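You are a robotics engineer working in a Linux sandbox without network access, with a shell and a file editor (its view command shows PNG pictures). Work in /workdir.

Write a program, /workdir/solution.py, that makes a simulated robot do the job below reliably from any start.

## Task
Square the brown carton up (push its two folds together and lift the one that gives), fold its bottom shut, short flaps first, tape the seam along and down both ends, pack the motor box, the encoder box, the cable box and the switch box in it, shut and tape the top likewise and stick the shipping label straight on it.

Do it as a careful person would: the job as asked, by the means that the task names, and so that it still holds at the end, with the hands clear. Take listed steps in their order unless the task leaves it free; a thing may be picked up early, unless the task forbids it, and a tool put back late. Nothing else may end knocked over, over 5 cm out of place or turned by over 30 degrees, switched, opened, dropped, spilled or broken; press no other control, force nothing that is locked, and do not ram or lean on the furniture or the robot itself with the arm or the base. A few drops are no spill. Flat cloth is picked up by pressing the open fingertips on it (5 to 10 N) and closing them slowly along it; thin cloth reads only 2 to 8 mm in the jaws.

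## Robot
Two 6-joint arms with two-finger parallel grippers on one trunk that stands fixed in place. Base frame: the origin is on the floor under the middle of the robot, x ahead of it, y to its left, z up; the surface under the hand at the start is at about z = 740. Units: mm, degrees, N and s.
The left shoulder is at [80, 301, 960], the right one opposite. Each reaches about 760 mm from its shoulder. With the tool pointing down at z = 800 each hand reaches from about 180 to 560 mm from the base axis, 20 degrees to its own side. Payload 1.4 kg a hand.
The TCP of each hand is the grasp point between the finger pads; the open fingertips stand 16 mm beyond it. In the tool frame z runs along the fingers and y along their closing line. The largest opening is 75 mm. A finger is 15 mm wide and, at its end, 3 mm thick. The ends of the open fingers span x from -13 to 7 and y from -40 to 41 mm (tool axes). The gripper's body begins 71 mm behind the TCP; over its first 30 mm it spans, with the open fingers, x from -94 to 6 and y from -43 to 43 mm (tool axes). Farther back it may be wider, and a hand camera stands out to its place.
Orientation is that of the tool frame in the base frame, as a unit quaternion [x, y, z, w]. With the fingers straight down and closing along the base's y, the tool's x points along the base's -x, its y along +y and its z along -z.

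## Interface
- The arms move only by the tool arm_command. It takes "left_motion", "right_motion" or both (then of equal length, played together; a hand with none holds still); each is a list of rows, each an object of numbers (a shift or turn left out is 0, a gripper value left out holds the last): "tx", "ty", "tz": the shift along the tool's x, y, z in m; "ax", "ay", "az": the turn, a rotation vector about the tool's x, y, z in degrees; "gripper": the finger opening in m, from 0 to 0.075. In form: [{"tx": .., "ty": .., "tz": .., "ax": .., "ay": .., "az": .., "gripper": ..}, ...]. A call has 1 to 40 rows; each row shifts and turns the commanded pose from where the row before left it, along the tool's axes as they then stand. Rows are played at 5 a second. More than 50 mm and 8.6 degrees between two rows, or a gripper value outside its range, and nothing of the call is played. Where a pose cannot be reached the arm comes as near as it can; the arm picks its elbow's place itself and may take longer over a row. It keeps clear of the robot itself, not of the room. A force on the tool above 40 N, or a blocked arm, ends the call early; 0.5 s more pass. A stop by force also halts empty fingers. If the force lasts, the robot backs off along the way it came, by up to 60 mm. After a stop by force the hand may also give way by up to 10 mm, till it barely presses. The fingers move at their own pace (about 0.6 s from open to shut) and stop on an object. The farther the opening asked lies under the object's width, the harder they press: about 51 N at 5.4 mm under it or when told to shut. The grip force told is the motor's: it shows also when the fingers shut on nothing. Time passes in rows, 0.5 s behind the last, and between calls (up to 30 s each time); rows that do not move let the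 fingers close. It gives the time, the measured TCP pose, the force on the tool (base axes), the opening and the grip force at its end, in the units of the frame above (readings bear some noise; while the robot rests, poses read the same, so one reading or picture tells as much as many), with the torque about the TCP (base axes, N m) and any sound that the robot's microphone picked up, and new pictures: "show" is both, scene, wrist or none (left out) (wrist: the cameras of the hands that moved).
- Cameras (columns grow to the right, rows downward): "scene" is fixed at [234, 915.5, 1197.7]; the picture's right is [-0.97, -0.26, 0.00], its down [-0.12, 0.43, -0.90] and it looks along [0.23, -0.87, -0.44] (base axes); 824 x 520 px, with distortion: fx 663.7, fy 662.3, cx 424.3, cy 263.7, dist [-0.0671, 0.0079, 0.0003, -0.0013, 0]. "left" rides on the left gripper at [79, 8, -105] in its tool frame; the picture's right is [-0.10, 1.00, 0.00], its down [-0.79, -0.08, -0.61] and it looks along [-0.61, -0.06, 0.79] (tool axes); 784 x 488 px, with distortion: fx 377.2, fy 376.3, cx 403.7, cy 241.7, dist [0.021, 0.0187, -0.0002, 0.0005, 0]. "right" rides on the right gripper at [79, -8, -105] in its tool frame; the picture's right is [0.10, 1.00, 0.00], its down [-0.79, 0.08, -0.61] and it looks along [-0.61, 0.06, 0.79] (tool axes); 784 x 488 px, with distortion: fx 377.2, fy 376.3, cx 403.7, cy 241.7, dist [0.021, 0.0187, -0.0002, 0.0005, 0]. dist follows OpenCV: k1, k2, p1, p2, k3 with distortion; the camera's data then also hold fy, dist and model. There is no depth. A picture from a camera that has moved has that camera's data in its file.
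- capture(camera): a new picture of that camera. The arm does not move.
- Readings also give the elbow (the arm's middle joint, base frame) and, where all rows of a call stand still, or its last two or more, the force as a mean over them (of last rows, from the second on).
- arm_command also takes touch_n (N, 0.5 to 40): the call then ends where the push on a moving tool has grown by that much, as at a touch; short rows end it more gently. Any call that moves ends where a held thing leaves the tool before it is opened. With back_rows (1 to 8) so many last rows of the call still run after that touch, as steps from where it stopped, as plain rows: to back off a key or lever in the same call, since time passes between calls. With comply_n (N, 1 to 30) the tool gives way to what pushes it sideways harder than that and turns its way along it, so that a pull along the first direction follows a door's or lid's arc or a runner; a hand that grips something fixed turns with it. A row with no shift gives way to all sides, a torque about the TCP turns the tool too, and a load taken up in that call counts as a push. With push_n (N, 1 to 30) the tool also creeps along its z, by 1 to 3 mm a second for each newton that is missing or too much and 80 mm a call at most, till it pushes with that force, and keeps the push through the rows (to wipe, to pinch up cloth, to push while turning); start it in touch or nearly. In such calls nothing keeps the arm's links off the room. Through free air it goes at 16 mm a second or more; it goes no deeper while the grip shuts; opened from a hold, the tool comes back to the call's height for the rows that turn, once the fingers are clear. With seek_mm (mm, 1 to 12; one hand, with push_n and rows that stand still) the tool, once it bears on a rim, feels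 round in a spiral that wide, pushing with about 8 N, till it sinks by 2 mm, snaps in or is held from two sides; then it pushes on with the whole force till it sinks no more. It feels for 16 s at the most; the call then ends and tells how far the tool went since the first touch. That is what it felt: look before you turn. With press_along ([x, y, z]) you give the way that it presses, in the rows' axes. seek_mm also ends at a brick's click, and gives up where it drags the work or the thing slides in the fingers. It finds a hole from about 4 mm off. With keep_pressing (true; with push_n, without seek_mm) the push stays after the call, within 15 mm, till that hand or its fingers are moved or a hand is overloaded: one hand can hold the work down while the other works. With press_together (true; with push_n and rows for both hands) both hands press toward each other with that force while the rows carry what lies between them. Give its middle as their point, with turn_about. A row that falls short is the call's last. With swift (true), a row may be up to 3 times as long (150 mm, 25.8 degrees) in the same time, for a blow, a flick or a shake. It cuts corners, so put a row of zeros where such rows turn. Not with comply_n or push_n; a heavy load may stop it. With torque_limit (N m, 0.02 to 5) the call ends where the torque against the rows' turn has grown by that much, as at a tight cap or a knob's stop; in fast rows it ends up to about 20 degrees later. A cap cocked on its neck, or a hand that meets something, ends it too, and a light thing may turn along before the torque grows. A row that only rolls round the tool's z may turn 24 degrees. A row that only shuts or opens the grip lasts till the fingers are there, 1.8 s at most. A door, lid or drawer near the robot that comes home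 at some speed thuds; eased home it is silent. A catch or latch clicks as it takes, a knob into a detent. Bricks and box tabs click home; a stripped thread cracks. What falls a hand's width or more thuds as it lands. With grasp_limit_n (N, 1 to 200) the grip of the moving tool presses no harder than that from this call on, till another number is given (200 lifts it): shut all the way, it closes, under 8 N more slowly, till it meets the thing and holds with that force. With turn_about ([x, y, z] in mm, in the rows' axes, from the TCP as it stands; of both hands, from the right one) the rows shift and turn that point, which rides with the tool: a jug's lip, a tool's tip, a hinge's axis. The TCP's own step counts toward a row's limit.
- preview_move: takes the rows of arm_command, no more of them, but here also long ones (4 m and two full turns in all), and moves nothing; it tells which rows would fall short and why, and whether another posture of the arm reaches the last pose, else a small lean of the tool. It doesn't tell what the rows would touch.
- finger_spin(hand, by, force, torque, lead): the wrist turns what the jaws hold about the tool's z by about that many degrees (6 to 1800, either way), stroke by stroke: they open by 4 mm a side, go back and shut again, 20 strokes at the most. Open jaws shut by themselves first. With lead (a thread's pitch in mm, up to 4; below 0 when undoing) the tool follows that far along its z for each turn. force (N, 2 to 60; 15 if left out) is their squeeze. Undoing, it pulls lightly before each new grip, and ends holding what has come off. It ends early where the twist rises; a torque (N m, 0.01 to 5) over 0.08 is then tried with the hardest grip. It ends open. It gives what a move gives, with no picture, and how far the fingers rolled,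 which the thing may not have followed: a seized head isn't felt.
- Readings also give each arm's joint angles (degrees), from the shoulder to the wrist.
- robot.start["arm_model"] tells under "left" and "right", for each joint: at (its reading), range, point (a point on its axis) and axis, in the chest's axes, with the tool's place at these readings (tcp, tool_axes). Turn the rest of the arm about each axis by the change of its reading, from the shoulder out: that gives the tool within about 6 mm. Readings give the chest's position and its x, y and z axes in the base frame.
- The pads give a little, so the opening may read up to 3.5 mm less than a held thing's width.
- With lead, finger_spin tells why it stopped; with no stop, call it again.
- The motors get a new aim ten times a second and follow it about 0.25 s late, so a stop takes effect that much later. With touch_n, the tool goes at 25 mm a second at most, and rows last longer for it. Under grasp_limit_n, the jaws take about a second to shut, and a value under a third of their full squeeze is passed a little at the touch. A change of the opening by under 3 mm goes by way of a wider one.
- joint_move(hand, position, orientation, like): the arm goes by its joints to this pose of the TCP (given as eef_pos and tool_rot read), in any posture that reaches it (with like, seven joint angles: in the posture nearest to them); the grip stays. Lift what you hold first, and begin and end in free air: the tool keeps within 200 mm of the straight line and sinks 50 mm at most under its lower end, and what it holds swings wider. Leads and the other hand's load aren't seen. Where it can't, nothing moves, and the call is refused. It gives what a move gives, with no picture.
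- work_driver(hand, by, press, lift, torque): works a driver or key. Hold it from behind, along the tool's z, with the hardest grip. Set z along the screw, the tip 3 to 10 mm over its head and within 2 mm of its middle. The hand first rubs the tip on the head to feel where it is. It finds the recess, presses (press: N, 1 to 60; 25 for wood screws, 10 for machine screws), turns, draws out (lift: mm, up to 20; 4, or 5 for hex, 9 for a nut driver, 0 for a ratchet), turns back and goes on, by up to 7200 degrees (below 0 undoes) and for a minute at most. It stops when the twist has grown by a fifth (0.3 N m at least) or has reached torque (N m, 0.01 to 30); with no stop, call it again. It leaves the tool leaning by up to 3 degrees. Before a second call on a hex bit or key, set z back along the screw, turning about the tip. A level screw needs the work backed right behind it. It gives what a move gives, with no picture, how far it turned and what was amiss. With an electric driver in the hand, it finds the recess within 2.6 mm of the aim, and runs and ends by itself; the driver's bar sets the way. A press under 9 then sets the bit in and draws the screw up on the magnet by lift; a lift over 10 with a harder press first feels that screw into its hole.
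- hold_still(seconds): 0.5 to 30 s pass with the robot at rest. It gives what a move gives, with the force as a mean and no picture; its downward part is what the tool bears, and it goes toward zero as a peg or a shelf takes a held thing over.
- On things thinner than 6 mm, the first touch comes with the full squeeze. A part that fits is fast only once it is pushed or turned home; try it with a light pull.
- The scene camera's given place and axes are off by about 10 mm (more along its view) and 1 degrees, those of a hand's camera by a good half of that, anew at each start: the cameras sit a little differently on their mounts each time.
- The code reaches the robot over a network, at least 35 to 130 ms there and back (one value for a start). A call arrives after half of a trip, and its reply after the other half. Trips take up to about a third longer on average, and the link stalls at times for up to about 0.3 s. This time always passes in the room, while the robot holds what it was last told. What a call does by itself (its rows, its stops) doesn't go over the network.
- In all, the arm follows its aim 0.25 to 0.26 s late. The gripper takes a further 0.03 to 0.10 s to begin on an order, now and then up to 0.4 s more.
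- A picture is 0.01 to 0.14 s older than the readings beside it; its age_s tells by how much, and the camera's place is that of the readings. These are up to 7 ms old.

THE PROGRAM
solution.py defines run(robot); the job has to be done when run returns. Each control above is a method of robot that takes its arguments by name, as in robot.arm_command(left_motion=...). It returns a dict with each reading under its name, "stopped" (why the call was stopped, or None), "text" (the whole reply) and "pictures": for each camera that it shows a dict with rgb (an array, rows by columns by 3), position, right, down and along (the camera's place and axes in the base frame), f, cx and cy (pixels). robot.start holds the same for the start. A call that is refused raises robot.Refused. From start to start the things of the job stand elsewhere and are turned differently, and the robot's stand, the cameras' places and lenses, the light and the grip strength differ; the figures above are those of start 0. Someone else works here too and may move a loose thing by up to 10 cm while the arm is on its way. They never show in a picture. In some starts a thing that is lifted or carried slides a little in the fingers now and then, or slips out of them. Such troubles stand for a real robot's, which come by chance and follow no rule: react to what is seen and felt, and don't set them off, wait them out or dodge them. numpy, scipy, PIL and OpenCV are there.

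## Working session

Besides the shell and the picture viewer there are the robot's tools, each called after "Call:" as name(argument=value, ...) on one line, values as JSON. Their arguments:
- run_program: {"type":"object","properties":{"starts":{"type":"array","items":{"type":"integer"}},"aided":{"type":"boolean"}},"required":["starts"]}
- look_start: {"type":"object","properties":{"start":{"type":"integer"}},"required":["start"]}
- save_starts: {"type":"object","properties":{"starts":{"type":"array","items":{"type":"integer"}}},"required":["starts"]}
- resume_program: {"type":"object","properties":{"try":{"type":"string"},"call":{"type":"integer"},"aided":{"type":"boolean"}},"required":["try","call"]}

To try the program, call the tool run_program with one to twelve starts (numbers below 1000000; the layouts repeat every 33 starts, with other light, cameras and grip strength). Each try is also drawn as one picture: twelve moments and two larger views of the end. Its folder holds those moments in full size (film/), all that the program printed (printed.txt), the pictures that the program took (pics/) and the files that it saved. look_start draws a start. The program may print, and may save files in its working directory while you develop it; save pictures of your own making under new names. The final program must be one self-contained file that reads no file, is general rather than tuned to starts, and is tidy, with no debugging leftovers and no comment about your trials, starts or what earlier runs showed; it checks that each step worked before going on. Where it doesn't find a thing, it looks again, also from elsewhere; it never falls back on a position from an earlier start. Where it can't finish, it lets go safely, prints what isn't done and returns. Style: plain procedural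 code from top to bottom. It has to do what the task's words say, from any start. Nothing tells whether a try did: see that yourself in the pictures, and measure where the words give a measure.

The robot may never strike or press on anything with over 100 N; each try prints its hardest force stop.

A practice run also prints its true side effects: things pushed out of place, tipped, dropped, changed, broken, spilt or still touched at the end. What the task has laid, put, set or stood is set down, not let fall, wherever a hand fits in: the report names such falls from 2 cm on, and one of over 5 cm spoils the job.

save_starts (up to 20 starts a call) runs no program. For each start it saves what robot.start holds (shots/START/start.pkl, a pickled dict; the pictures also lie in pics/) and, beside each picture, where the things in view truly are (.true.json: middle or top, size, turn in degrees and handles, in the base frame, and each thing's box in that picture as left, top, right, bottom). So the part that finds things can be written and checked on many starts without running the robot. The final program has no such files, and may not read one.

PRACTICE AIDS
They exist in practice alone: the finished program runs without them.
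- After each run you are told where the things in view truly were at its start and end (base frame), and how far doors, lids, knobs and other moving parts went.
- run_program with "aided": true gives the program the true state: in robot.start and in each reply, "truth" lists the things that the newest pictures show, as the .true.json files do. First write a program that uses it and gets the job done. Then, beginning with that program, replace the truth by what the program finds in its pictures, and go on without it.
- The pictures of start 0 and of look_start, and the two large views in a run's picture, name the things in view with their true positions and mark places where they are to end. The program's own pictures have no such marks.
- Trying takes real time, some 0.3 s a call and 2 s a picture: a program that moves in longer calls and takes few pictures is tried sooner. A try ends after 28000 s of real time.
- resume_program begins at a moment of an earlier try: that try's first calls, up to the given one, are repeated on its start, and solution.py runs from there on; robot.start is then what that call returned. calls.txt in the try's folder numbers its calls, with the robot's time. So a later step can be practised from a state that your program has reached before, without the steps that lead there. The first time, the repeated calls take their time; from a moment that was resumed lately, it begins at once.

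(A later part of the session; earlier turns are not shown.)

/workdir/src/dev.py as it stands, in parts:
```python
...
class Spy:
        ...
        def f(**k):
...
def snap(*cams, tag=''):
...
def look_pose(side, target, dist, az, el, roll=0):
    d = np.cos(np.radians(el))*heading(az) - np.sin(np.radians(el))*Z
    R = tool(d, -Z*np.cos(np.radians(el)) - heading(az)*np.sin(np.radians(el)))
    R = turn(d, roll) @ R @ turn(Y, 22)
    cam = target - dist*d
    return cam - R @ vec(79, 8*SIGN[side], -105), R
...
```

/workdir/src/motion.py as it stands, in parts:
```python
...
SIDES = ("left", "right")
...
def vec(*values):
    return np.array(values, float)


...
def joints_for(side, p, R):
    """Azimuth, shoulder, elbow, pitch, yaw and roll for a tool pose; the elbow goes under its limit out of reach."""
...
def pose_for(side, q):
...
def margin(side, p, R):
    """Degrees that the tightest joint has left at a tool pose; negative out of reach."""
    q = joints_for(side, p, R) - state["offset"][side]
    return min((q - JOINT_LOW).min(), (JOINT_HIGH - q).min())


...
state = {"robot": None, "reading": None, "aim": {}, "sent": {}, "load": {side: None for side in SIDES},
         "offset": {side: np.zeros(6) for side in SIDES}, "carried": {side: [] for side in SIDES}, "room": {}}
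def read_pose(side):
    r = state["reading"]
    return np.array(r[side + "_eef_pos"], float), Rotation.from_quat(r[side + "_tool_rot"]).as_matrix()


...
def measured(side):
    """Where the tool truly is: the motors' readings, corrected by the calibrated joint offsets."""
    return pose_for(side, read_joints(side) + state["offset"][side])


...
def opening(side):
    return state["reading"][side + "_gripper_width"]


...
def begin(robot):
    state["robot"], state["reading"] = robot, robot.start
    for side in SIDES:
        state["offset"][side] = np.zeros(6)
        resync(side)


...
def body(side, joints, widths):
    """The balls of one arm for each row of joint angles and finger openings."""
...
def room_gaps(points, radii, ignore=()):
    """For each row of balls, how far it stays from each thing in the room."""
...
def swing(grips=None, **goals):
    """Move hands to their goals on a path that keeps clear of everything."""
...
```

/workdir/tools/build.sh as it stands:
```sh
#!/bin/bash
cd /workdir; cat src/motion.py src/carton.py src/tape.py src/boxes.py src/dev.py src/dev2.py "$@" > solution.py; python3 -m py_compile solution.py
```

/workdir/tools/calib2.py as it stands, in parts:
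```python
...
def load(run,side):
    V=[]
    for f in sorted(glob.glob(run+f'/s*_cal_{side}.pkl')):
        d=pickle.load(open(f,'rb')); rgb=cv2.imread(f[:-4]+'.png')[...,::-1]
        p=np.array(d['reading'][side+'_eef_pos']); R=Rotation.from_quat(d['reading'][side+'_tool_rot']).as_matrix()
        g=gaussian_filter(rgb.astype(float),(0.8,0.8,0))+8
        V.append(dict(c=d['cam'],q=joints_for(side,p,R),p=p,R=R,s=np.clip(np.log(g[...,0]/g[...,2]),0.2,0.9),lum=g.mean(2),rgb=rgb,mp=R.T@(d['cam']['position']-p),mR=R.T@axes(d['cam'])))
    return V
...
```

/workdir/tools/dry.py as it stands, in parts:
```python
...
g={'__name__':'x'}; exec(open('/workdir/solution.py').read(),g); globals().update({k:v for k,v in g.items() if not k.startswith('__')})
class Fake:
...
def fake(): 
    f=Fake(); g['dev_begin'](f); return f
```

View /tmp/a.png

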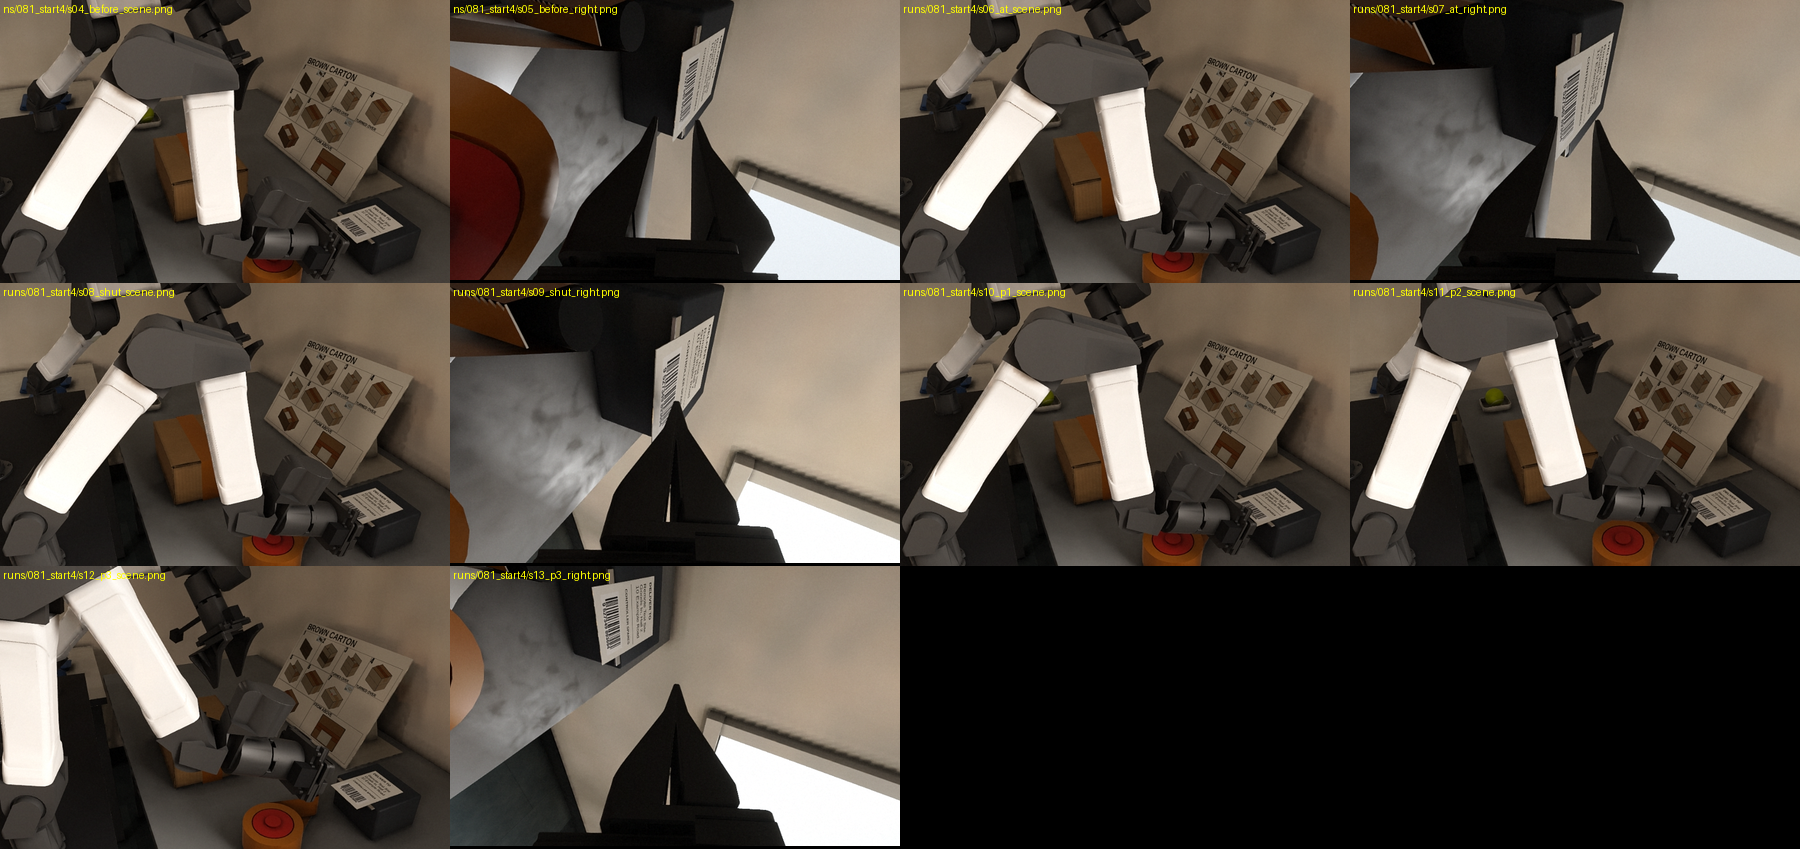

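```bash
cd /workdir; cat tools/calib2.py | head -80; cat > /tmp/v1.py <<'E'
exec(open('/workdir/tools/dry.py').read())
fake()
R_='/workdir/runs/081_start4/'; ims=[]
for n in ('s05_before_right','s07_at_right','s09_shut_right'):
    d=pickle.load(open(R_+n+'.pkl','rb')); im=cv2.imread(R_+n+'.png'); state['reading']=d['reading']; c=d['cam']
    p0,R0=read_pose('right'); p,R=measured('right')
    Rc=np.column_stack([c['right'],c['down'],c['along']]); pc=np.array(c['position'])
    Rl=R0.T@Rc; pl=R0.T@(pc-p0); Rc=R@Rl; pc=p+R@pl
    im=np.clip(im*1.8,0,255).astype('uint8'); im=cv2.resize(im,None,fx=2.5,fy=2.5,interpolation=cv2.INTER_CUBIC)
    pts=[vec(625+a,-335+b,815) for a in (-57,57) for b in (-38,38)]+[p+R@vec(7,s*opening('right')/2,15) for s in (1,-1)]
    for q in pts:
        w=Rc.T@(q-pc); cv2.circle(im,(int(2.5*(c['cx']+c['f']*w[0]/w[2])),int(2.5*(c['cy']+c['f']*w[1]/w[2]))),4,(0,0,255),-1)
    ims.append(im[50:750,750:1300])
cv2.imwrite('/tmp/a.png',np.hstack(ims))
E
python3 /tmp/v1.py
```

```text
from calib import *
def load(run,side):
    V=[]
    for f in sorted(glob.glob(run+f'/s*_cal_{side}.pkl')):
        d=pickle.load(open(f,'rb')); rgb=cv2.imread(f[:-4]+'.png')[...,::-1]
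        p=np.array(d['reading'][side+'_eef_pos']); R=Rotation.from_quat(d['reading'][side+'_tool_rot']).as_matrix()
        g=gaussian_filter(rgb.astype(float),(0.8,0.8,0))+8
        V.append(dict(c=d['cam'],q=joints_for(side,p,R),p=p,R=R,s=np.clip(np.log(g[...,0]/g[...,2]),0.2,0.9),lum=g.mean(2),rgb=rgb,mp=R.T@(d['cam']['position']-p),mR=R.T@axes(d['cam'])))
    return V
def torque(side,q):
    s=lambda a:np.sin(np.radians(a)); th=q[1]+q[2]+q[3]; c=np.cos(np.radians(q[4]))
    t4=0.6*s(th)*(0.074+0.08*c); t3=t4+1.3*0.25*s(q[1]+q[2]-13.75); t2=t3+2.3*0.264*s(q[1]); t5=-0.6*0.08*s(q[4])*np.cos(np.radians(th))
    return vec(0,t2,t3,t4,t5,0)
def true_tool(side,v,x,mode):
    dq=x[:6].copy()
    if 'g' in mode: dq=dq+torque(side,v['q'])*np.r_[0,x[15:19],0]
    p,R=pose_for(side,v['q']+dq)
    if 'r' in mode: p=v['p']
    if 'b' in mode: p=p+x[12:15]
    return p,R
def cam(side,v,x,mode):
    p,R=true_tool(side,v,x,mode)
    return p+R@(v['mp']+x[6:9]),R@from_rotvec(x[9:12])@v['mR']
def solve(run,side,c0,mode,x=None,draw=False):
    V=load(run,side); segs=outline(c0,-90); P=[];D=[]
    for a,b in segs:
        for t in np.linspace(0.04,0.96,25): P.append(a+t*(b-a)); D.append(unit(b-a))
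    P=np.array(P);D=np.array(D); N=np.cross(D,Z); x=np.zeros(22) if x is None else x
    sig=np.r_[[2]*6,[4]*3,[.5]*3,[10]*3,[1,1,3,3],.5,.5,3]
    ends=np.abs(D[:,0])>0.9
    shape=lambda x:P+N*np.where(ends,x[19],x[20])[:,None]
    for rng in [40,25,12,8,5,4]:
        obs=[]
        for v in V:
            c=v['c']; C=cam(side,v,x,mode); Q=shape(x)
            u=proj(c,Q,*C); t=proj(c,Q+D,*C)-u; n=np.c_[t[:,1],-t[:,0]]; n/=np.linalg.norm(n,axis=1)[:,None]
            n*=np.sign(((proj(c,Q+N,*C)-u)*n).sum(1))[:,None]
            k=np.arange(-rng-3,rng+3.1,0.25); S=u[:,None]+k[None,:,None]*n[:,None]
            s=map_coordinates(v['s'],[S[...,1],S[...,0]],order=1,cval=np.nan); L=map_coordinates(v['lum'],[S[...,1],S[...,0]],order=1,cval=np.nan)
            g=s[:,:-12]-s[:,12:]; g[~(L[:,12:]>65)]=0; g=np.nan_to_num(g); j=g.argmax(1); ok=(g.max(1)>0.2)
            obs.append((ok,(u+k[j+6][:,None]*n)[ok],n[ok]))
        f=lambda x:[((proj(v['c'],shape(x)[ok],*cam(side,v,x,mode))-q)*n).sum(1) for v,(ok,q,n) in zip(V,obs)]
        for it in range(3):
            w=1/np.sqrt(1+(np.concatenate(f(x))/max(1,rng/6))**2)
            r=least_squares(lambda x:np.r_[np.concatenate(f(x))*w/2,x/sig],x,max_nfev=4); x=r.x
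    print(run[-6:],side,mode,'med',np.array([np.median(abs(e)) for e in f(x)]),'\n    dq',x[:6],'mount',x[6:12],'base',x[12:15],'flex',x[15:19],'shape',x[19:21])
    print('    tcp err',*[(true_tool(side,v,x,mode)[0]-v['p']).round() for v in V[::3]])
    return x
if __name__=='__main__':
  for run,c0 in [('runs/005_start4',(430,105)),('runs/005_start8',(430,55))]:
    for side in SIDES:
        for mode in ['','g','rb','bg']: solve(run,side,c0,mode)
```

View /tmp/a.png

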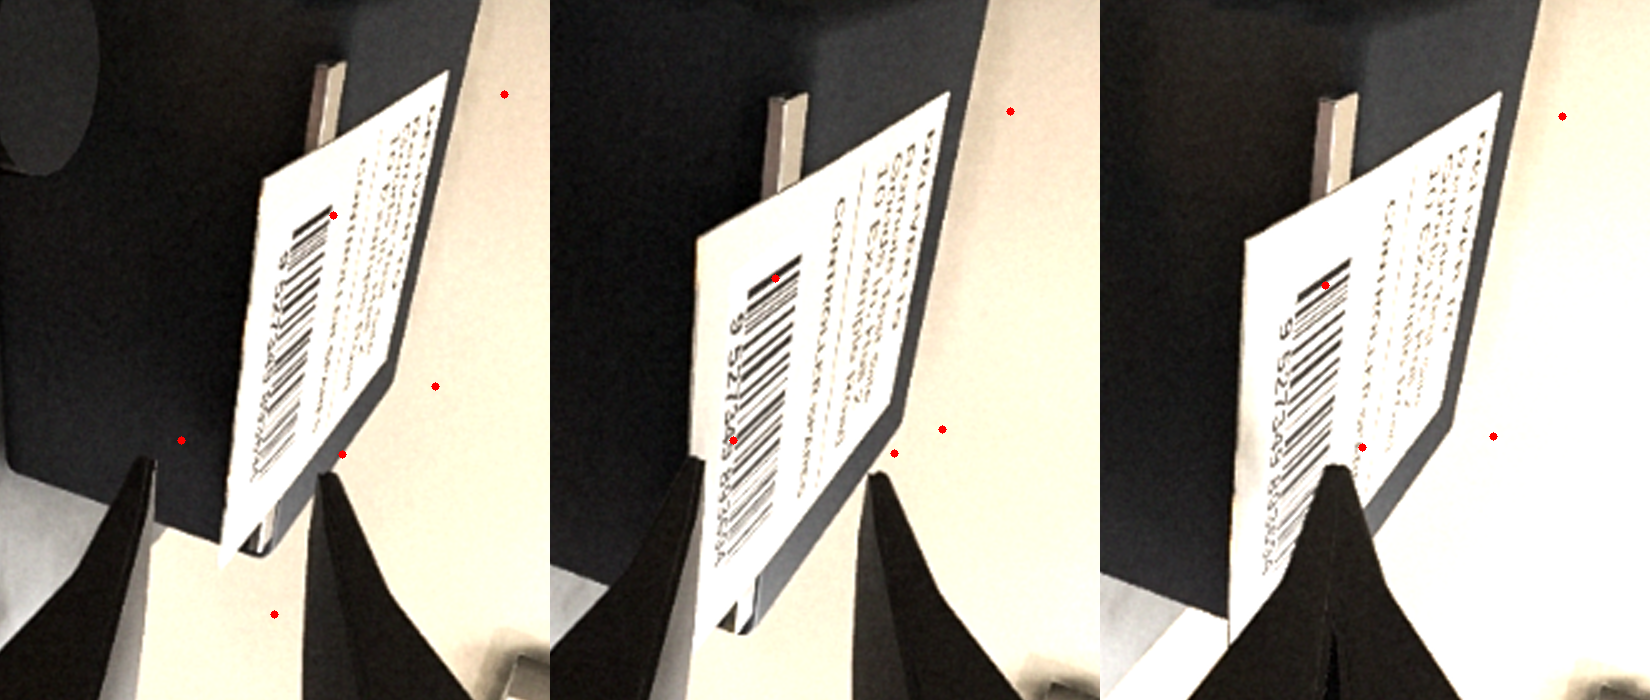

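```bash
cd /workdir; ls shots/0 shots/0/pics; python3 - <<'E'
import cv2,numpy as np
ims=[]
for s in range(33):
    i=cv2.resize(cv2.imread(f'shots/{s}/pics/000_scene.png'),(330,208),interpolation=cv2.INTER_AREA); cv2.putText(i,str(s),(4,16),0,0.55,(0,255,255),2); ims.append(i)
ims+=[ims[0]*0]*3
cv2.imwrite('/tmp/a.png',np.vstack([np.hstack(ims[k:k+6]) for k in range(0,36,6)]))
E
```

```text
shots/0:
pics
start.pkl

shots/0/pics:
000_left.json
000_left.png
000_left.true.json
000_right.json
000_right.png
000_right.true.json
000_scene.json
000_scene.png
000_scene.true.json
```

View /tmp/a.png

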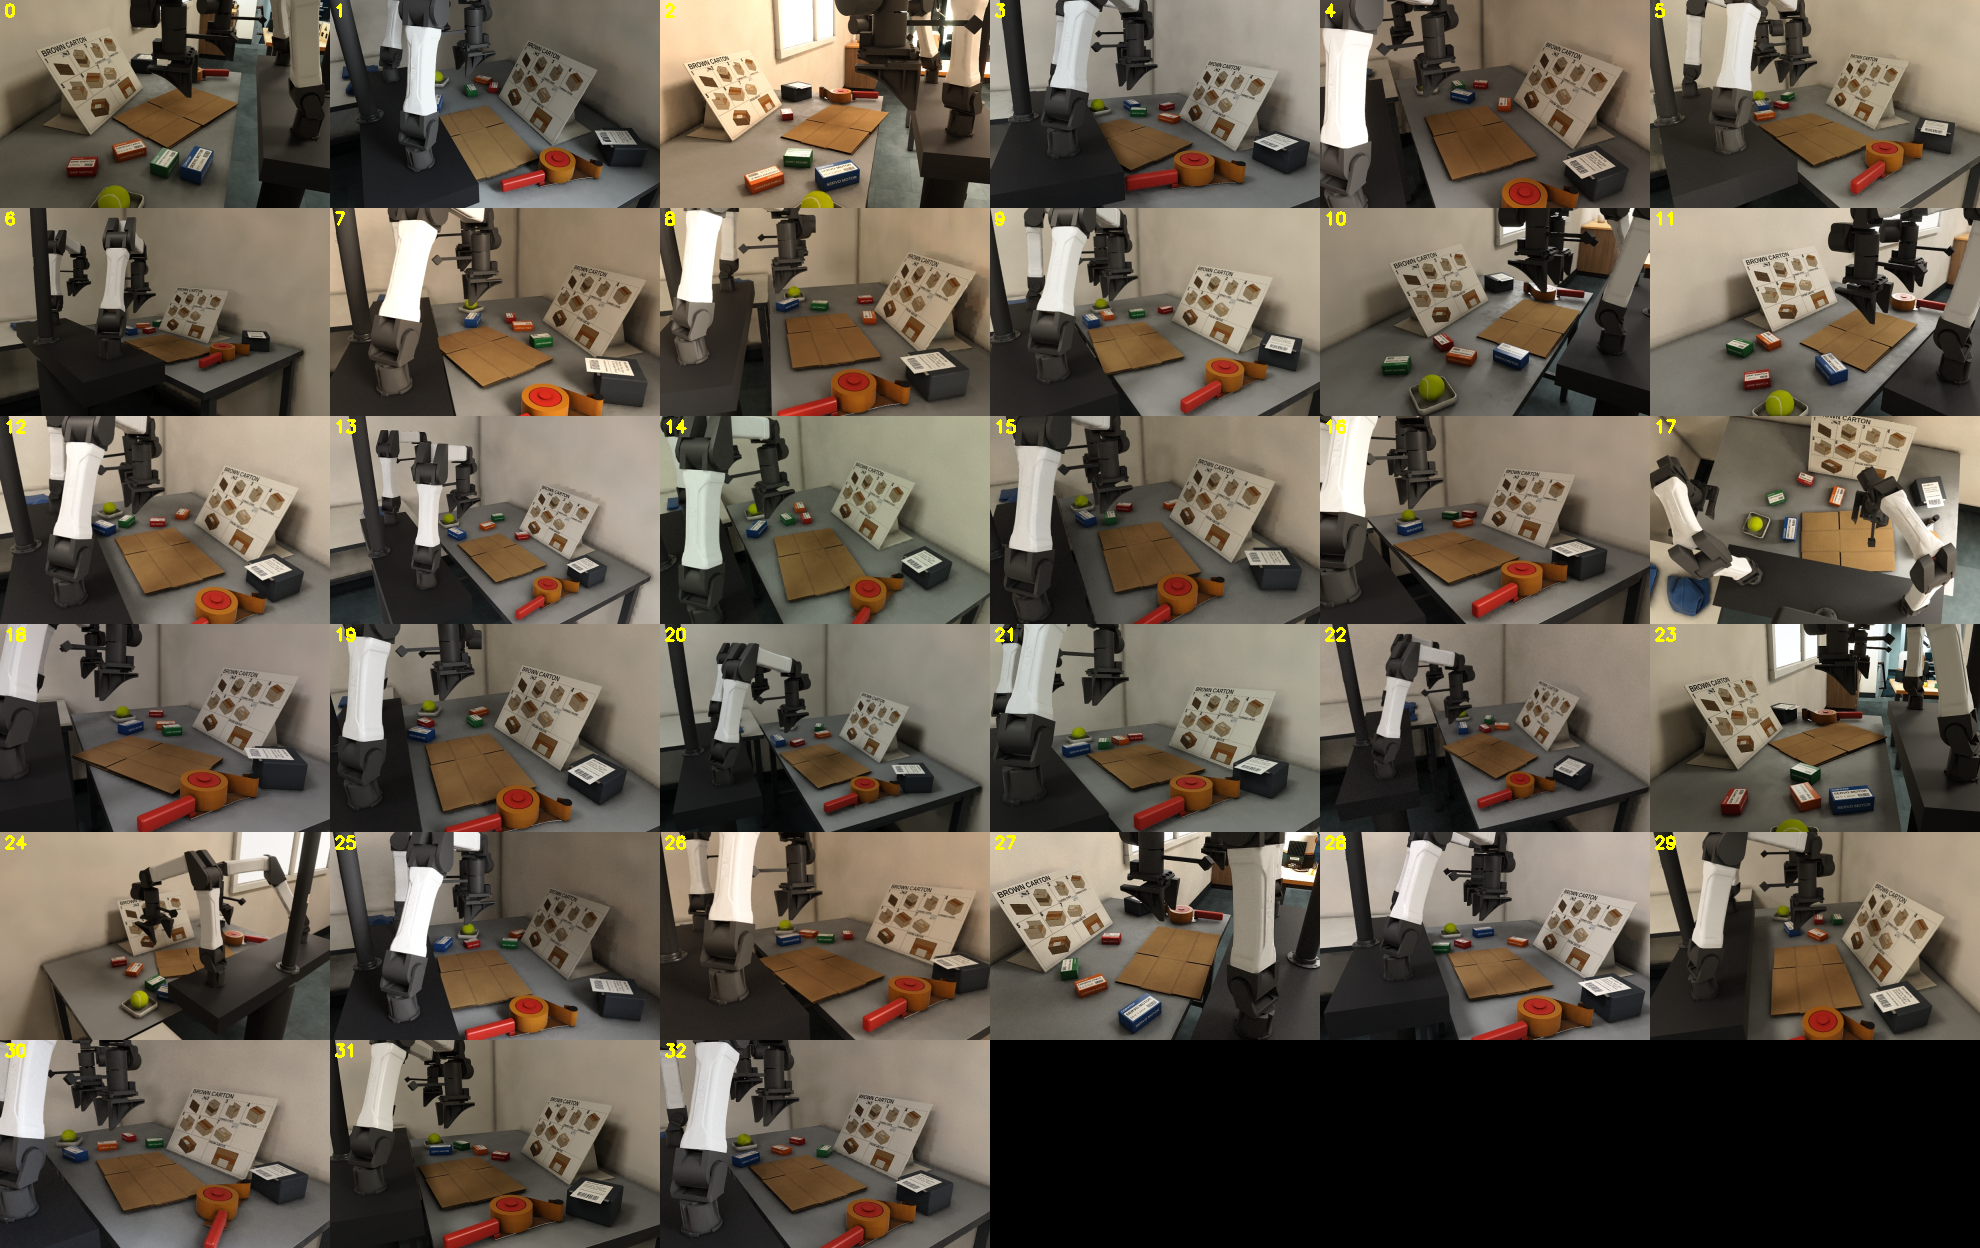

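```bash
cd /workdir; cat tools/calib.py | head -40; cat > /tmp/d14.py <<'E'
exec(open('/workdir/tools/dry.py').read())
fake(); state['offset']={s:np.zeros(6) for s in SIDES}
state['room']={'things':(vec(500,0,0),0,600,900,850),'board':(vec(900,0,0),0,330,400,1020)}
T=vec(390,-30,740); C=[]
rng=np.random.default_rng(1)
for k in range(30000):
    d,a,e,r,off=rng.uniform(300,520),rng.uniform(-20,130),rng.uniform(25,88),rng.uniform(-110,110),rng.uniform(12,30)
    p=look_pose('right',T,d,a,e,r,off)
    if margin('right',*p)<12: continue
    q=joints_for('right',*p); b,rad=body('right',q[None],np.array([75.]))
    if (b[0,:,1]+rad).max()>-30 or room_gaps(b,rad).min()<25: continue
    C.append((d,a,e,r,off,*q))
C=np.array(C); print(len(C),C.min(0),C.max(0))
S=C[:,5:]/vec(25,20,30,30,30,60); S=np.c_[S,C[:,:1]/150]
pick=[int(np.argmin(((S-S.mean(0))**2).sum(1)))]
for k in range(11): pick.append(int(np.argmax(np.min([((S-S[j])**2).sum(1) for j in pick],0))))
P=C[pick]; P=P[np.argsort(P[:,10])]; print(P.round()); print([tuple(int(x) for x in p[5:].round()) for p in P])
for name,T in (('side',vec(520,-370,760)),('board',vec(700,-50,800))):
  for d,a,e in ((450,0,60),(450,-20,70),(500,0,50),(520,20,45),(450,30,40),(450,-40,55)):
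    p=look_pose('right',T,d,a,e,0,20); q=joints_for('right',*p); print(name,d,a,e,round(margin('right',*p)),q.round(),p[0],room_gaps(*body('right',q[None],np.array([75.])))[0])
E
python3 /tmp/d14.py
```

```text
import sys; sys.path.insert(0,'/workdir/src'); sys.path.insert(0,'/workdir/tools')
from motion import *
from camfit import proj, axes
import pickle, glob, json
from scipy.ndimage import map_coordinates, gaussian_filter
np.set_printoptions(precision=1, suppress=True, linewidth=200)
def outline(c,yaw):
    u=heading(yaw); v=heading(yaw+90); c=vec(c[0],c[1],0)
    P=lambda a,b,z:c+a*u+b*v+z*Z
    H=136
    return [(P(-120,-H,746),P(48,-H,750)),(P(54,-H,752),P(288,-H,752)),(P(291,-H,750),P(291,H,750)),(P(288,H,752),P(54,H,752)),(P(48,H,750),P(-120,H,746)),(P(-121,H,744),P(-121,-H,744))]
def fitcam(c,rgb,segs,draw=None):
    f=gaussian_filter(rgb.astype(float),(0.8,0.8,0))+8; s=np.clip(np.log(f[...,0]/f[...,2]),0.2,0.9); lum=f.mean(2)
    P=[];D=[]
    for a,b in segs:
        for t in np.linspace(0.04,0.96,25): P.append(a+t*(b-a)); D.append(unit(b-a))
    P=np.array(P);D=np.array(D); N=np.cross(D,Z); x=np.zeros(6)
    cam=lambda x:(np.array(c['position'])+x[:3],from_rotvec(x[3:])@axes(c))
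    for rng in [50,40,25,12,6,4]:
        u=proj(c,P,*cam(x)); t=proj(c,P+D,*cam(x))-u; n=np.c_[t[:,1],-t[:,0]]; n/=np.linalg.norm(n,axis=1)[:,None]
        n*=np.sign(((proj(c,P+N,*cam(x))-u)*n).sum(1))[:,None]
        k=np.arange(-rng-3,rng+3.1,0.5); S=u[:,None]+k[None,:,None]*n[:,None]
        v=map_coordinates(s,[S[...,1],S[...,0]],order=1,cval=np.nan); L=map_coordinates(lum,[S[...,1],S[...,0]],order=1,cval=np.nan)
        g=v[:,:-6]-v[:,6:]; g[~(L[:,6:]>65)]=0; g=np.nan_to_num(g); j=g.argmax(1); ok=(g.max(1)>0.2)
        q=u+k[j+3][:,None]*n
        r=least_squares(lambda x:np.r_[((proj(c,P[ok],*cam(x))-q[ok])*n[ok]).sum(1),x[:3]/20,x[3:]/5],x,loss='cauchy',f_scale=max(1,rng/6)); x=r.x
    if draw is not None:
        im=rgb[...,::-1].copy()
        for p in q[ok]: cv2.circle(im,tuple(p.round().astype(int)),2,(0,255,0),-1)
        for p in proj(c,P,*cam(x)): cv2.circle(im,tuple(p.round().astype(int)),1,(0,0,255),-1)
        cv2.imwrite(draw,im)
    return x,ok.sum(),np.median(np.abs(r.fun[:-6]))
if __name__=='__main__':
  for f in sorted(glob.glob(sys.argv[1]+'/s*_cal_*.pkl')):
    d=pickle.load(open(f,'rb')); rgb=cv2.imread(f[:-4]+'.png')[...,::-1]; side=f[:-4].split('_')[-1]
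    t=[t for t in d['truth'] if t['name']=='brown carton'] or t
    x,n,e=fitcam(d['cam'],rgb,outline(t[0]['centre'],t[0]['yaw']),'/tmp/fit_'+f.split('/')[-1][:3]+'.png')
    p=np.array(d['reading'][side+'_eef_pos']); R=Rotation.from_quat(d['reading'][side+'_tool_rot']).as_matrix(); cp=np.array(d['cam']['position'])
    dp=cp+x[:3]+from_rotvec(x[3:])@(p-cp)-p
    print(f.split('/')[-1][:3],side[0],'q',joints_for(side,p,R).round(),n,f'{e:.1f}','rot base',x[3:],'tool',R.T@x[3:],'tcp',dp,'tool',R.T@dp)
3619 [ 300.1    5.9   25.  -109.9   12.   -52.9  -74.7   63.1    7.9  -53.5 -106. ] [519.9 125.2  81.7 110.   30.  116.   39.6 162.8  76.   60.3 106. ]
[[ 432.   95.   28.    5.   24.   -8.   26.   92.   75.   37. -104.]
 [ 426.   52.   52. -108.   15.   70.  -55.  156.   41.  -26.  -94.]
 [ 503.   51.   27.  -19.   20.  -22.  -68.  149.   75.   39.  -80.]
 [ 515.   42.   51.  -48.   14.   73.  -26.  110.   75.  -24.  -18.]
 [ 432.   48.   45.   19.   29.   22.  -11.  118.   62.   16.   -9.]
 [ 461.   42.   34.  105.   12.  -49.   -8.  152.   59.   57.   -4.]
 [ 317.   59.   72.   63.   12.   23.   40.   63.   74.   16.   26.]
 [ 518.   29.   50.   99.   26.   -9.  -48.  138.   70.   47.   61.]
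 [ 370.   11.   36.   30.   13.   61.  -27.  144.   27.  -26.   68.]
 [ 381.   30.   46.   93.   29.    7.  -22.  158.   12.   44.   71.]
 [ 487.   27.   26.   -0.   13.  113.  -43.  145.   73.  -51.   84.]
 [ 428.   18.   43.   87.   13.   34.  -69.  159.   42.    1.   98.]]
[(-8, 26, 92, 75, 37, -104), (70, -55, 156, 41, -26, -94), (-22, -68, 149, 75, 39, -80), (73, -26, 110, 75, -24, -18), (22, -11, 118, 62, 16, -9), (-49, -8, 152, 59, 57, -4), (23, 40, 63, 74, 16, 26), (-9, -48, 138, 70, 47, 61), (61, -27, 144, 27, -26, 68), (7, -22, 158, 12, 44, 71), (113, -43, 145, 73, -51, 84), (34, -69, 159, 42, 1, 98)]
side 450 0 60 0 [-10.  19.  63.  88.   2. -10.] [ 391. -362. 1060.] [244.5 120.7 134.5 149.6]
side 450 -20 70 -29 [ -7.  49. -13. 117.  -0.  13.] [ 452.3 -336.9 1077.9] [225.  105.4 115.  144. ]
side 500 0 50 10 [-15.  -8.  91.  78.   5. -14.] [ 308.8 -362.  1071.4] [247.3 120.6 137.3 238.1]
side 520 20 45 5 [-40.  -5.  90.  83.  21. -57.] [ 280.7 -448.6 1065.9] [247.7 124.1 137.7 266.4]
side 450 30 40 19 [-42.   3.  98.  69.  28. -69.] [ 322.2 -475.   997.8] [244.6 128.  134.6 217.8]
side 450 -40 55 4 [  6.  17.  69.  84. -11.  45.] [ 406.7 -264.5 1047.6] [245.3 115.4 135.3 118.1]
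board 450 0 60 -144 [  26.   55. -128.  102.   -4.   26.] [ 571.  -42. 1100.] [219.6  79.6 109.6 272.9]
board 450 -20 70 -238 [  24.   58. -222.  108.   -0.   44.] [ 632.3  -16.9 1117.9] [ 54.8   3.9 -55.2 202.6]
board 500 0 50 -67 [ 32.  49. -51. 101. -10.  30.] [ 488.8  -42.  1111.4] [225.7  83.6 115.7 306.9]
board 520 20 45 -10 [23. 43. 10. 98. -1.  3.] [ 460.7 -128.6 1105.9] [230.4  92.2 120.4 121.3]
board 450 30 40 24 [ 17.  28.  58.  64.   7. -11.] [ 502.2 -155.  1037.8] [240.2 105.8 130.2  35.9]
board 450 -40 55 -186 [  34.   59. -170.  104.  -14.   74.] [ 586.7   55.5 1087.6] [173.6  46.4  63.6 251.4]
```

```bash
cd /workdir; sed -i 's/    C.append((d,a,e,r,off,\*q))/    if q[1]>-45 and abs(q[0])<72: C.append((d,a,e,r,off,*q))/; s/range(11)/range(9)/; /^for name,T/,$d' /tmp/d14.py; python3 /tmp/d14.py | tail -1 > /tmp/q.txt; cat /tmp/q.txt; cat > exp/p21.py <<E
VIEWS=[(-15,-8,91,78,5,-14),(12,20,62,70,0,0)]+$(cat /tmp/q.txt)+[(-42,3,98,69,28,-69),(-12,40,75,-15,8,90)]
def run(robot):
    begin(Spy(robot)); state['robot'].quiet=True
    state['room']={'things':(vec(500,0,0),0,600,900,830),'board':(vec(900,0,0),0,330,260,1020)}
    snap('left','right',tag='cal')
    for q in VIEWS[:-1]:
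        q=vec(*q); swing(left=pose_for('left',q*vec(-1,1,1,1,-1,-1)),right=pose_for('right',q)); snap('left','right',tag='cal')
    snap('scene',tag='end')
E
tools/build.sh exp/p21.py; cat > /tmp/d15.py <<'E'
exec(open('/workdir/tools/dry.py').read())
g['snap']=lambda *a,**k:None; f=Fake(); g['run'](f); print(f.t)
E
python3 /tmp/d15.py
```

```text
[(56, -25, 105, 75, -13, -103), (-13, 17, 102, 74, 48, -102), (59, -39, 158, 21, -26, -101), (-2, -40, 150, 42, 31, -95), (27, 39, 70, 76, 14, -71), (-53, -17, 156, 66, 57, -13), (21, -6, 120, 55, 19, -5), (16, 30, 88, 64, 34, 59), (13, -37, 155, 23, 33, 99), (70, -40, 142, 46, -28, 102)]
38.0
```

Call:
run_program(starts=[4,8,0,6], aided=true)

```text
start 4: the program ran to its end; ended at 39 s after 42 calls; force stops 0; side effects: none; picture: runs/082_start4/film.png
truly, at the start (base frame, mm): brown carton middle [430.0, 105.0, 742.0], turned -90.0 degrees; motor box middle [492.0, 329.0, 760.0], turned -51.0 degrees; brown carton inside top [385.0, 105.0, 828.0], turned -90.0 degrees; encoder box middle [512.0, 459.0, 757.0], turned -89.0 degrees; cable box middle [634.0, 184.0, 754.0], turned -118.0 degrees; switch box middle [625.0, 440.0, 755.0], turned 146.0 degrees; shipping label middle [625.0, -335.0, 815.0], turned -90.0 degrees; tennis ball middle [360.0, 500.0, 777.0], turned -90.0 degrees; brown carton back bottom flap middle [336.0, -65.0, 752.0], turned to 0.0 degrees (shut 90.0, open 0.0); brown carton right bottom flap middle [340.0, -100.0, 745.0], turned to -0.0 degrees (shut 90.0, open 0.0); white dish middle [360.0, 500.0, 751.0], turned -90.0 degrees; brown carton back wall middle [430.0, -65.0, 752.0], turned to 178.0 degrees (shut 90.0, open 0.0); brown carton front bottom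 flap middle [336.0, 105.0, 742.0], turned to 0.0 degrees (shut 90.0, open 0.0); brown carton right wall middle [430.0, -100.0, 745.0], turned to 2.0 degrees (shut 90.0, open 0.0); blue shorts middle [26.0, 643.0, 766.0], its own corners (two of the hem, then the upper outer ends) [[76.0, 628.0, 741.0], [-6.0, 598.0, 741.0], [-17.0, 655.0, 761.0], [-9.0, 674.0, 741.0]], the middle of its top edge [-56.0, 623.0, 759.0], 28% lying open; brown carton left bottom flap middle [340.0, 140.0, 749.0], turned to 0.0 degrees (shut 90.0, open 0.0)
truly, at the end (base frame, mm): brown carton middle [430.0, 105.0, 742.0], turned -90.0 degrees; motor box middle [492.0, 329.0, 760.0], turned -51.0 degrees; brown carton inside top [385.0, 105.0, 828.0], turned -90.0 degrees; encoder box middle [512.0, 459.0, 757.0], turned -89.0 degrees; cable box middle [634.0, 184.0, 754.0], turned -118.0 degrees; switch box middle [625.0, 440.0, 755.0], turned 146.0 degrees; shipping label middle [625.0, -335.0, 815.0], turned -90.0 degrees; tennis ball middle [360.0, 500.0, 777.0], turned -90.0 degrees; white dish middle [360.0, 500.0, 751.0], turned -90.0 degrees; red tape gun middle [394.0, -356.0, 769.0], turned 10.0 degrees; blue shorts middle [26.0, 643.0, 766.0], its own corners (two of the hem, then the upper outer ends) [[76.0, 628.0, 741.0], [-6.0, 598.0, 741.0], [-17.0, 655.0, 761.0], [-9.0, 674.0, 741.0]], the middle of its top edge [-56.0, 623.0, 759.0], 28% lying open; brown carton left bottom flap middle [340.0, 140.0, 749.0], turned to 0.0 degrees (shut 90.0, open 0.0); label feeder middle [651.0, -335.0, 777.0], turned -90.0 degrees; brown carton left wall middle [430.0, 140.0, 749.0], turned to 2.0 degrees (shut 90.0, open 0.0)
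truly, parts that move: brown carton back bottom flap turns from 90 (shut) to 0 (open) degrees: 0 at the start, 0 to 0 on the way, 0 at the end; brown carton right bottom flap turns from 90 (shut) to 0 (open) degrees: -0 at the start, -0 to -0 on the way, -0 at the end; brown carton back wall turns from 90 (shut) to 0 (open) degrees: 178 at the start, 178 to 178 on the way, 178 at the end; brown carton front bottom flap turns from 90 (shut) to 0 (open) degrees: 0 at the start, 0 to 0 on the way, 0 at the end; brown carton right wall turns from 90 (shut) to 0 (open) degrees: 2 at the start, 2 to 2 on the way, 2 at the end; brown carton left bottom flap turns from 90 (shut) to 0 (open) degrees: 0 at the start, 0 to 0 on the way, 0 at the end; brown carton left wall turns from 90 (shut) to 0 (open) degrees: 2 at the start, 2 to 2 on the way, 2 at the end; brown carton left top flap turns from 90 (shut) to 0 (open) degrees: 0 at the start, 0 to 0 on the way, 0 at the end

start 8: the program ran to its end; ended at 41 s after 42 calls; force stops 0; side effects: none; picture: runs/082_start8/film.png
truly, at the start (base frame, mm): brown carton middle [430.0, 55.0, 742.0], turned -90.0 degrees; motor box middle [316.0, 315.0, 760.0], turned 42.0 degrees; brown carton inside top [385.0, 55.0, 828.0], turned -90.0 degrees; encoder box middle [464.0, 268.0, 757.0], turned 155.0 degrees; cable box middle [639.0, 77.0, 754.0], turned -105.0 degrees; switch box middle [702.0, 307.0, 755.0], turned 176.0 degrees; shipping label middle [625.0, -385.0, 815.0], turned -90.0 degrees; brown carton back bottom flap middle [336.0, -115.0, 752.0], turned to 0.0 degrees (shut 90.0, open 0.0); brown carton right bottom flap middle [340.0, -150.0, 745.0], turned to -0.0 degrees (shut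 90.0, open 0.0); brown carton front bottom flap middle [336.0, 55.0, 742.0], turned to 0.0 degrees (shut 90.0, open 0.0); brown carton left bottom flap middle [340.0, 90.0, 749.0], turned to 0.0 degrees (shut 90.0, open 0.0); brown carton back wall middle [430.0, -115.0, 752.0], turned to 178.0 degrees (shut 90.0, open 0.0); tennis ball middle [360.0, 450.0, 777.0], turned -90.0 degrees; brown carton right wall middle [430.0, -150.0, 745.0], turned to 2.0 degrees (shut 90.0, open 0.0); brown carton left wall middle [430.0, 90.0, 749.0], turned to 2.0 degrees (shut 90.0, open 0.0); white dish middle [360.0, 450.0, 751.0], turned -90.0 degrees
truly, at the end (base frame, mm): brown carton middle [430.0, 55.0, 742.0], turned -90.0 degrees; motor box middle [316.0, 315.0, 760.0], turned 42.0 degrees; brown carton inside top [385.0, 55.0, 828.0], turned -90.0 degrees; encoder box middle [464.0, 268.0, 757.0], turned 155.0 degrees; cable box middle [639.0, 77.0, 754.0], turned -105.0 degrees; switch box middle [702.0, 307.0, 755.0], turned 176.0 degrees; shipping label middle [625.0, -385.0, 815.0], turned -90.0 degrees; tennis ball middle [360.0, 450.0, 777.0], turned -90.0 degrees; white dish middle [360.0, 450.0, 751.0], turned -90.0 degrees; red tape gun middle [394.0, -406.0, 769.0], turned 10.0 degrees; blue shorts middle [26.0, 593.0, 766.0], its own corners (two of the hem, then the upper outer ends) [[76.0, 578.0, 741.0], [-6.0, 548.0, 741.0], [-17.0, 605.0, 761.0], [-9.0, 624.0, 741.0]], the middle of its top edge [-56.0, 573.0, 759.0], 28% lying open; brown carton right bottom flap middle [340.0, -150.0, 745.0], turned to -0.0 degrees (shut 90.0, open 0.0); label feeder middle [651.0, -385.0, 777.0], turned -90.0 degrees; brown carton right wall middle [430.0, -150.0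, 745.0], turned to 2.0 degrees (shut 90.0, open 0.0); brown carton back bottom flap middle [336.0, -115.0, 752.0], turned to 0.0 degrees (shut 90.0, open 0.0); brown carton back wall middle [430.0, -115.0, 752.0], turned to 178.0 degrees (shut 90.0, open 0.0)
truly, parts that move: brown carton back bottom flap turns from 90 (shut) to 0 (open) degrees: 0 at the start, 0 to 0 on the way, 0 at the end; brown carton right bottom flap turns from 90 (shut) to 0 (open) degrees: -0 at the start, -0 to -0 on the way, -0 at the end; brown carton front bottom flap turns from 90 (shut) to 0 (open) degrees: 0 at the start, 0 to 0 on the way, 0 at the end; brown carton left bottom flap turns from 90 (shut) to 0 (open) degrees: 0 at the start, 0 to 0 on the way, 0 at the end; brown carton back wall turns from 90 (shut) to 0 (open) degrees: 178 at the start, 178 to 178 on the way, 178 at the end; brown carton right wall turns from 90 (shut) to 0 (open) degrees: 2 at the start, 2 to 2 on the way, 2 at the end; brown carton left wall turns from 90 (shut) to 0 (open) degrees: 2 at the start, 2 to 2 on the way, 2 at the end; brown carton right top flap turns from 90 (shut) to 0 (open) degrees: -0 at the start, -0 to -0 on the way, -0 at the end

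start 0: the program ran to its end; ended at 38 s after 42 calls; force stops 0; side effects: none; picture: runs/082_start0/film.png
truly, at the start (base frame, mm): brown carton middle [479.0, 141.0, 742.0], turned -117.0 degrees; motor box middle [312.0, 371.0, 760.0], turned -100.0 degrees; brown carton inside top [439.0, 161.0, 828.0], turned -117.0 degrees; encoder box middle [396.0, 385.0, 757.0], turned -99.0 degrees; cable box middle [511.0, 357.0, 754.0], turned -138.0 degrees; switch box middle [596.0, 461.0, 755.0], turned -160.0 degrees; shipping label middle [706.0, -357.0, 815.0], turned -86.0 degrees; brown carton right bottom flap middle [307.0, -2.0, 745.0], turned to -0.0 degrees (shut 90.0, open 0.0); brown carton back bottom flap middle [319.0, 31.0, 752.0], turned to 0.0 degrees (shut 90.0, open 0.0); brown carton back wall middle [403.0, -11.0, 752.0], turned to 178.0 degrees (shut 90.0, open 0.0); brown carton left bottom flap middle [415.0, 213.0, 749.0], turned to 0.0 degrees (shut 90.0, open 0.0); brown carton front bottom flap middle [395.0, 183.0, 742.0], turned to 0.0 degrees (shut 90.0, open 0.0); brown carton left wall middle [495.0, 172.0, 749.0], turned to 2.0 degrees (shut 90.0, open 0.0); brown carton back top flap middle [487.0, -53.0, 752.0], turned to 0.0 degrees (shut 90.0, open 0.0); tennis ball middle [454.0, 564.0, 777.0], turned -91.0 degrees; white dish middle [454.0, 564.0, 751.0], turned -91.0 degrees
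truly, at the end (base frame, mm): brown carton middle [479.0, 141.0, 742.0], turned -117.0 degrees; motor box middle [312.0, 371.0, 760.0], turned -100.0 degrees; brown carton inside top [439.0, 161.0, 828.0], turned -117.0 degrees; encoder box middle [396.0, 385.0, 757.0], turned -99.0 degrees; cable box middle [511.0, 357.0, 754.0], turned -138.0 degrees; switch box middle [596.0, 461.0, 755.0], turned -160.0 degrees; shipping label middle [706.0, -357.0, 815.0], turned -86.0 degrees; tennis ball middle [454.0, 564.0, 777.0], turned -91.0 degrees; white dish middle [454.0, 564.0, 751.0], turned -91.0 degrees; red tape gun middle [436.0, -309.0, 769.0], turned 14.0 degrees; brown carton left bottom flap middle [415.0, 213.0, 749.0], turned to 0.0 degrees (shut 90.0, open 0.0); brown carton front bottom flap middle [395.0, 183.0, 742.0], turned to 0.0 degrees (shut 90.0, open 0.0); brown carton left wall middle [495.0, 172.0, 749.0], turned to 2.0 degrees (shut 90.0, open 0.0)
truly, parts that move: brown carton right bottom flap turns from 90 (shut) to 0 (open) degrees: -0 at the start, -0 to -0 on the way, -0 at the end; brown carton back bottom flap turns from 90 (shut) to 0 (open) degrees: 0 at the start, 0 to 0 on the way, 0 at the end; brown carton back wall turns from 90 (shut) to 0 (open) degrees: 178 at the start, 178 to 178 on the way, 178 at the end; brown carton left bottom flap turns from 90 (shut) to 0 (open) degrees: 0 at the start, 0 to 0 on the way, 0 at the end; brown carton front bottom flap turns from 90 (shut) to 0 (open) degrees: 0 at the start, 0 to 0 on the way, 0 at the end; brown carton left wall turns from 90 (shut) to 0 (open) degrees: 2 at the start, 2 to 2 on the way, 2 at the end; brown carton back top flap turns from 90 (shut) to 0 (open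) degrees: 0 at the start, 0 to 0 on the way, 0 at the end; brown carton left top flap turns from 90 (shut) to 0 (open) degrees: 0 at the start, 0 to 0 on the way, 0 at the end

start 6: the program ran to its end; ended at 39 s after 42 calls; force stops 0; side effects: none; picture: runs/082_start6/film.png
truly, at the start (base frame, mm): brown carton middle [500.0, 53.0, 742.0], turned -94.0 degrees; motor box middle [495.0, 327.0, 760.0], turned -90.0 degrees; brown carton inside top [455.0, 57.0, 828.0], turned -94.0 degrees; encoder box middle [765.0, 400.0, 757.0], turned 33.0 degrees; cable box middle [651.0, 413.0, 754.0], turned -29.0 degrees; switch box middle [602.0, 273.0, 755.0], turned 14.0 degrees; shipping label middle [795.0, -330.0, 815.0], turned -52.0 degrees; brown carton back bottom flap middle [393.0, -109.0, 752.0], turned to 0.0 degrees (shut 90.0, open 0.0); brown carton right bottom flap middle [395.0, -144.0, 745.0], turned to -0.0 degrees (shut 90.0, open 0.0); brown carton front bottom flap middle [406.0, 61.0, 742.0], turned to 0.0 degrees (shut 90.0, open 0.0); brown carton left bottom flap middle [413.0, 95.0, 749.0], turned to 0.0 degrees (shut 90.0, open 0.0); brown carton back wall middle [487.0, -116.0, 752.0], turned to 178.0 degrees (shut 90.0, open 0.0); brown carton right wall middle [484.0, -151.0, 745.0], turned to 2.0 degrees (shut 90.0, open 0.0); tennis ball middle [494.0, 485.0, 777.0], turned -101.0 degrees; brown carton left wall middle [502.0, 89.0, 749.0], turned to 2.0 degrees (shut 90.0, open 0.0); white dish middle [494.0, 485.0, 751.0], turned -101.0 degrees
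truly, at the end (base frame, mm): brown carton middle [500.0, 53.0, 742.0], turned -94.0 degrees; motor box middle [495.0, 327.0, 760.0], turned -90.0 degrees; brown carton inside top [455.0, 57.0, 828.0], turned -94.0 degrees; encoder box middle [765.0, 400.0, 757.0], turned 33.0 degrees; cable box middle [651.0, 413.0, 754.0], turned -29.0 degrees; switch box middle [602.0, 273.0, 755.0], turned 14.0 degrees; shipping label middle [795.0, -330.0, 815.0], turned -52.0 degrees; tennis ball middle [494.0, 485.0, 777.0], turned -101.0 degrees; white dish middle [494.0, 485.0, 751.0], turned -101.0 degrees; red tape gun middle [547.0, -315.0, 769.0], turned 7.0 degrees; brown carton right bottom flap middle [395.0, -144.0, 745.0], turned to -0.0 degrees (shut 90.0, open 0.0); brown carton right wall middle [484.0, -151.0, 745.0], turned to 2.0 degrees (shut 90.0, open 0.0); brown carton back bottom flap middle [393.0, -109.0, 752.0], turned to 0.0 degrees (shut 90.0, open 0.0)
truly, parts that move: brown carton back bottom flap turns from 90 (shut) to 0 (open) degrees: 0 at the start, 0 to 0 on the way, 0 at the end; brown carton right bottom flap turns from 90 (shut) to 0 (open) degrees: -0 at the start, -0 to -0 on the way, -0 at the end; brown carton front bottom flap turns from 90 (shut) to 0 (open) degrees: 0 at the start, 0 to 0 on the way, 0 at the end; brown carton left bottom flap turns from 90 (shut) to 0 (open) degrees: 0 at the start, 0 to 0 on the way, 0 at the end; brown carton back wall turns from 90 (shut) to 0 (open) degrees: 178 at the start, 178 to 178 on the way, 178 at the end; brown carton right wall turns from 90 (shut) to 0 (open) degrees: 2 at the start, 2 to 2 on the way, 2 at the end; brown carton left wall turns from 90 (shut) to 0 (open) degrees: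 2 at the start, 2 to 2 on the way, 2 at the end; brown carton right top flap turns from 90 (shut) to 0 (open) degrees: -0 at the start, -0 to -0 on the way, -0 at the end
```

```bash
cd /workdir; python3 - <<'E'
import cv2,numpy as np,glob,pickle
ims=[]
for side in ('left','right'):
  for f in sorted(glob.glob(f'runs/082_start0/s*_cal_{side}.png')):
    i=cv2.resize(cv2.imread(f),(280,174),interpolation=cv2.INTER_AREA); cv2.putText(i,f.split('/')[-1][1:3],(4,16),0,0.5,(0,255,255),1); ims.append(i)
cv2.imwrite('/tmp/a.png',np.vstack([np.hstack(ims[k:k+7]) for k in range(0,28,7)]))
d=pickle.load(open('runs/082_start0/s01_cal_left.pkl','rb')); print(d['cam']); print(d['reading'].keys())
E
cat tools/camfit.py | head -20
```

```text
{'position': array([ 268.8,  327.1, 1063.4]), 'right': array([ 0.0995,  0.995 , -0.0051]), 'down': array([ 0.7869, -0.0756,  0.6123]), 'along': array([ 0.609 , -0.065 , -0.7906]), 'f': 377.2, 'cx': 403.7, 'cy': 241.7, 'fy': 376.3, 'dist': array([ 0.021 ,  0.0187, -0.0002,  0.0005,  0.    ]), 'model': 'radial', 'age_s': 0.046}
dict_keys(['stopped', 'time', 'left_eef_pos', 'left_tool_rot', 'left_wrist_force', 'left_moment', 'left_gripper_width', 'left_grasp_force', 'left_joint angles', 'left_elbow', 'right_eef_pos', 'right_tool_rot', 'right_wrist_force', 'right_moment', 'right_gripper_width', 'right_grasp_force', 'right_joint angles', 'right_elbow', 'chest position', 'chest axes', 'arm_model'])
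import numpy as np, json, pickle, itertools
from scipy.spatial.transform import Rotation as Rot
from scipy.optimize import least_squares
def axes(c): return np.array([c['right'],c['down'],c['along']],float).T
def proj(c,P,pos=None,R=None):
    R=axes(c) if R is None else R; pos=np.array(c['position']) if pos is None else pos
    q=(np.atleast_2d(P)-pos)@R; x=q[:,0]/q[:,2]; y=q[:,1]/q[:,2]; k1,k2,p1,p2,k3=c['dist']; r=x*x+y*y
    g=1+k1*r+k2*r*r
    return np.c_[c['f']*(x*g+2*p1*x*y+p2*(r+2*x*x))+c['cx'],c['fy']*(y*g+p1*(r+2*y*y)+2*p2*x*y)+c['cy']]
def corners(t):
    R=Rot.from_euler('z',t['yaw'],degrees=True).as_matrix()
    return np.array([np.array(t['centre'])+R@(np.array(s)*np.array(t['size'])/2) for s in itertools.product([-1,1],repeat=3)])
def fit(c,things,prior=(15,0.08)):
    ts=[t for t in things if 'box' in t and t['name'] in('motor box','encoder box','cable box','switch box','shipping label') and t['box'][0]>0 and t['box'][1]>0 and t['box'][2]<2*c['cx']-20 and t['box'][3]<2*c['cy']-20]
    def res(x):
        R=Rot.from_rotvec(x[3:]).as_matrix()@axes(c); pos=np.array(c['position'])+x[:3]; o=[x[:3]/prior[0],x[3:]/prior[1]]
        for t in ts:
            u=proj(c,corners(t),pos,R); o.append(np.r_[u.min(0),u.max(0)]-t['box'])
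        return np.concatenate(o)
    s=least_squares(res,np.zeros(6)); return s.x,len(ts),np.sqrt(np.mean(s.fun[6:]**2)) if ts else 0
```

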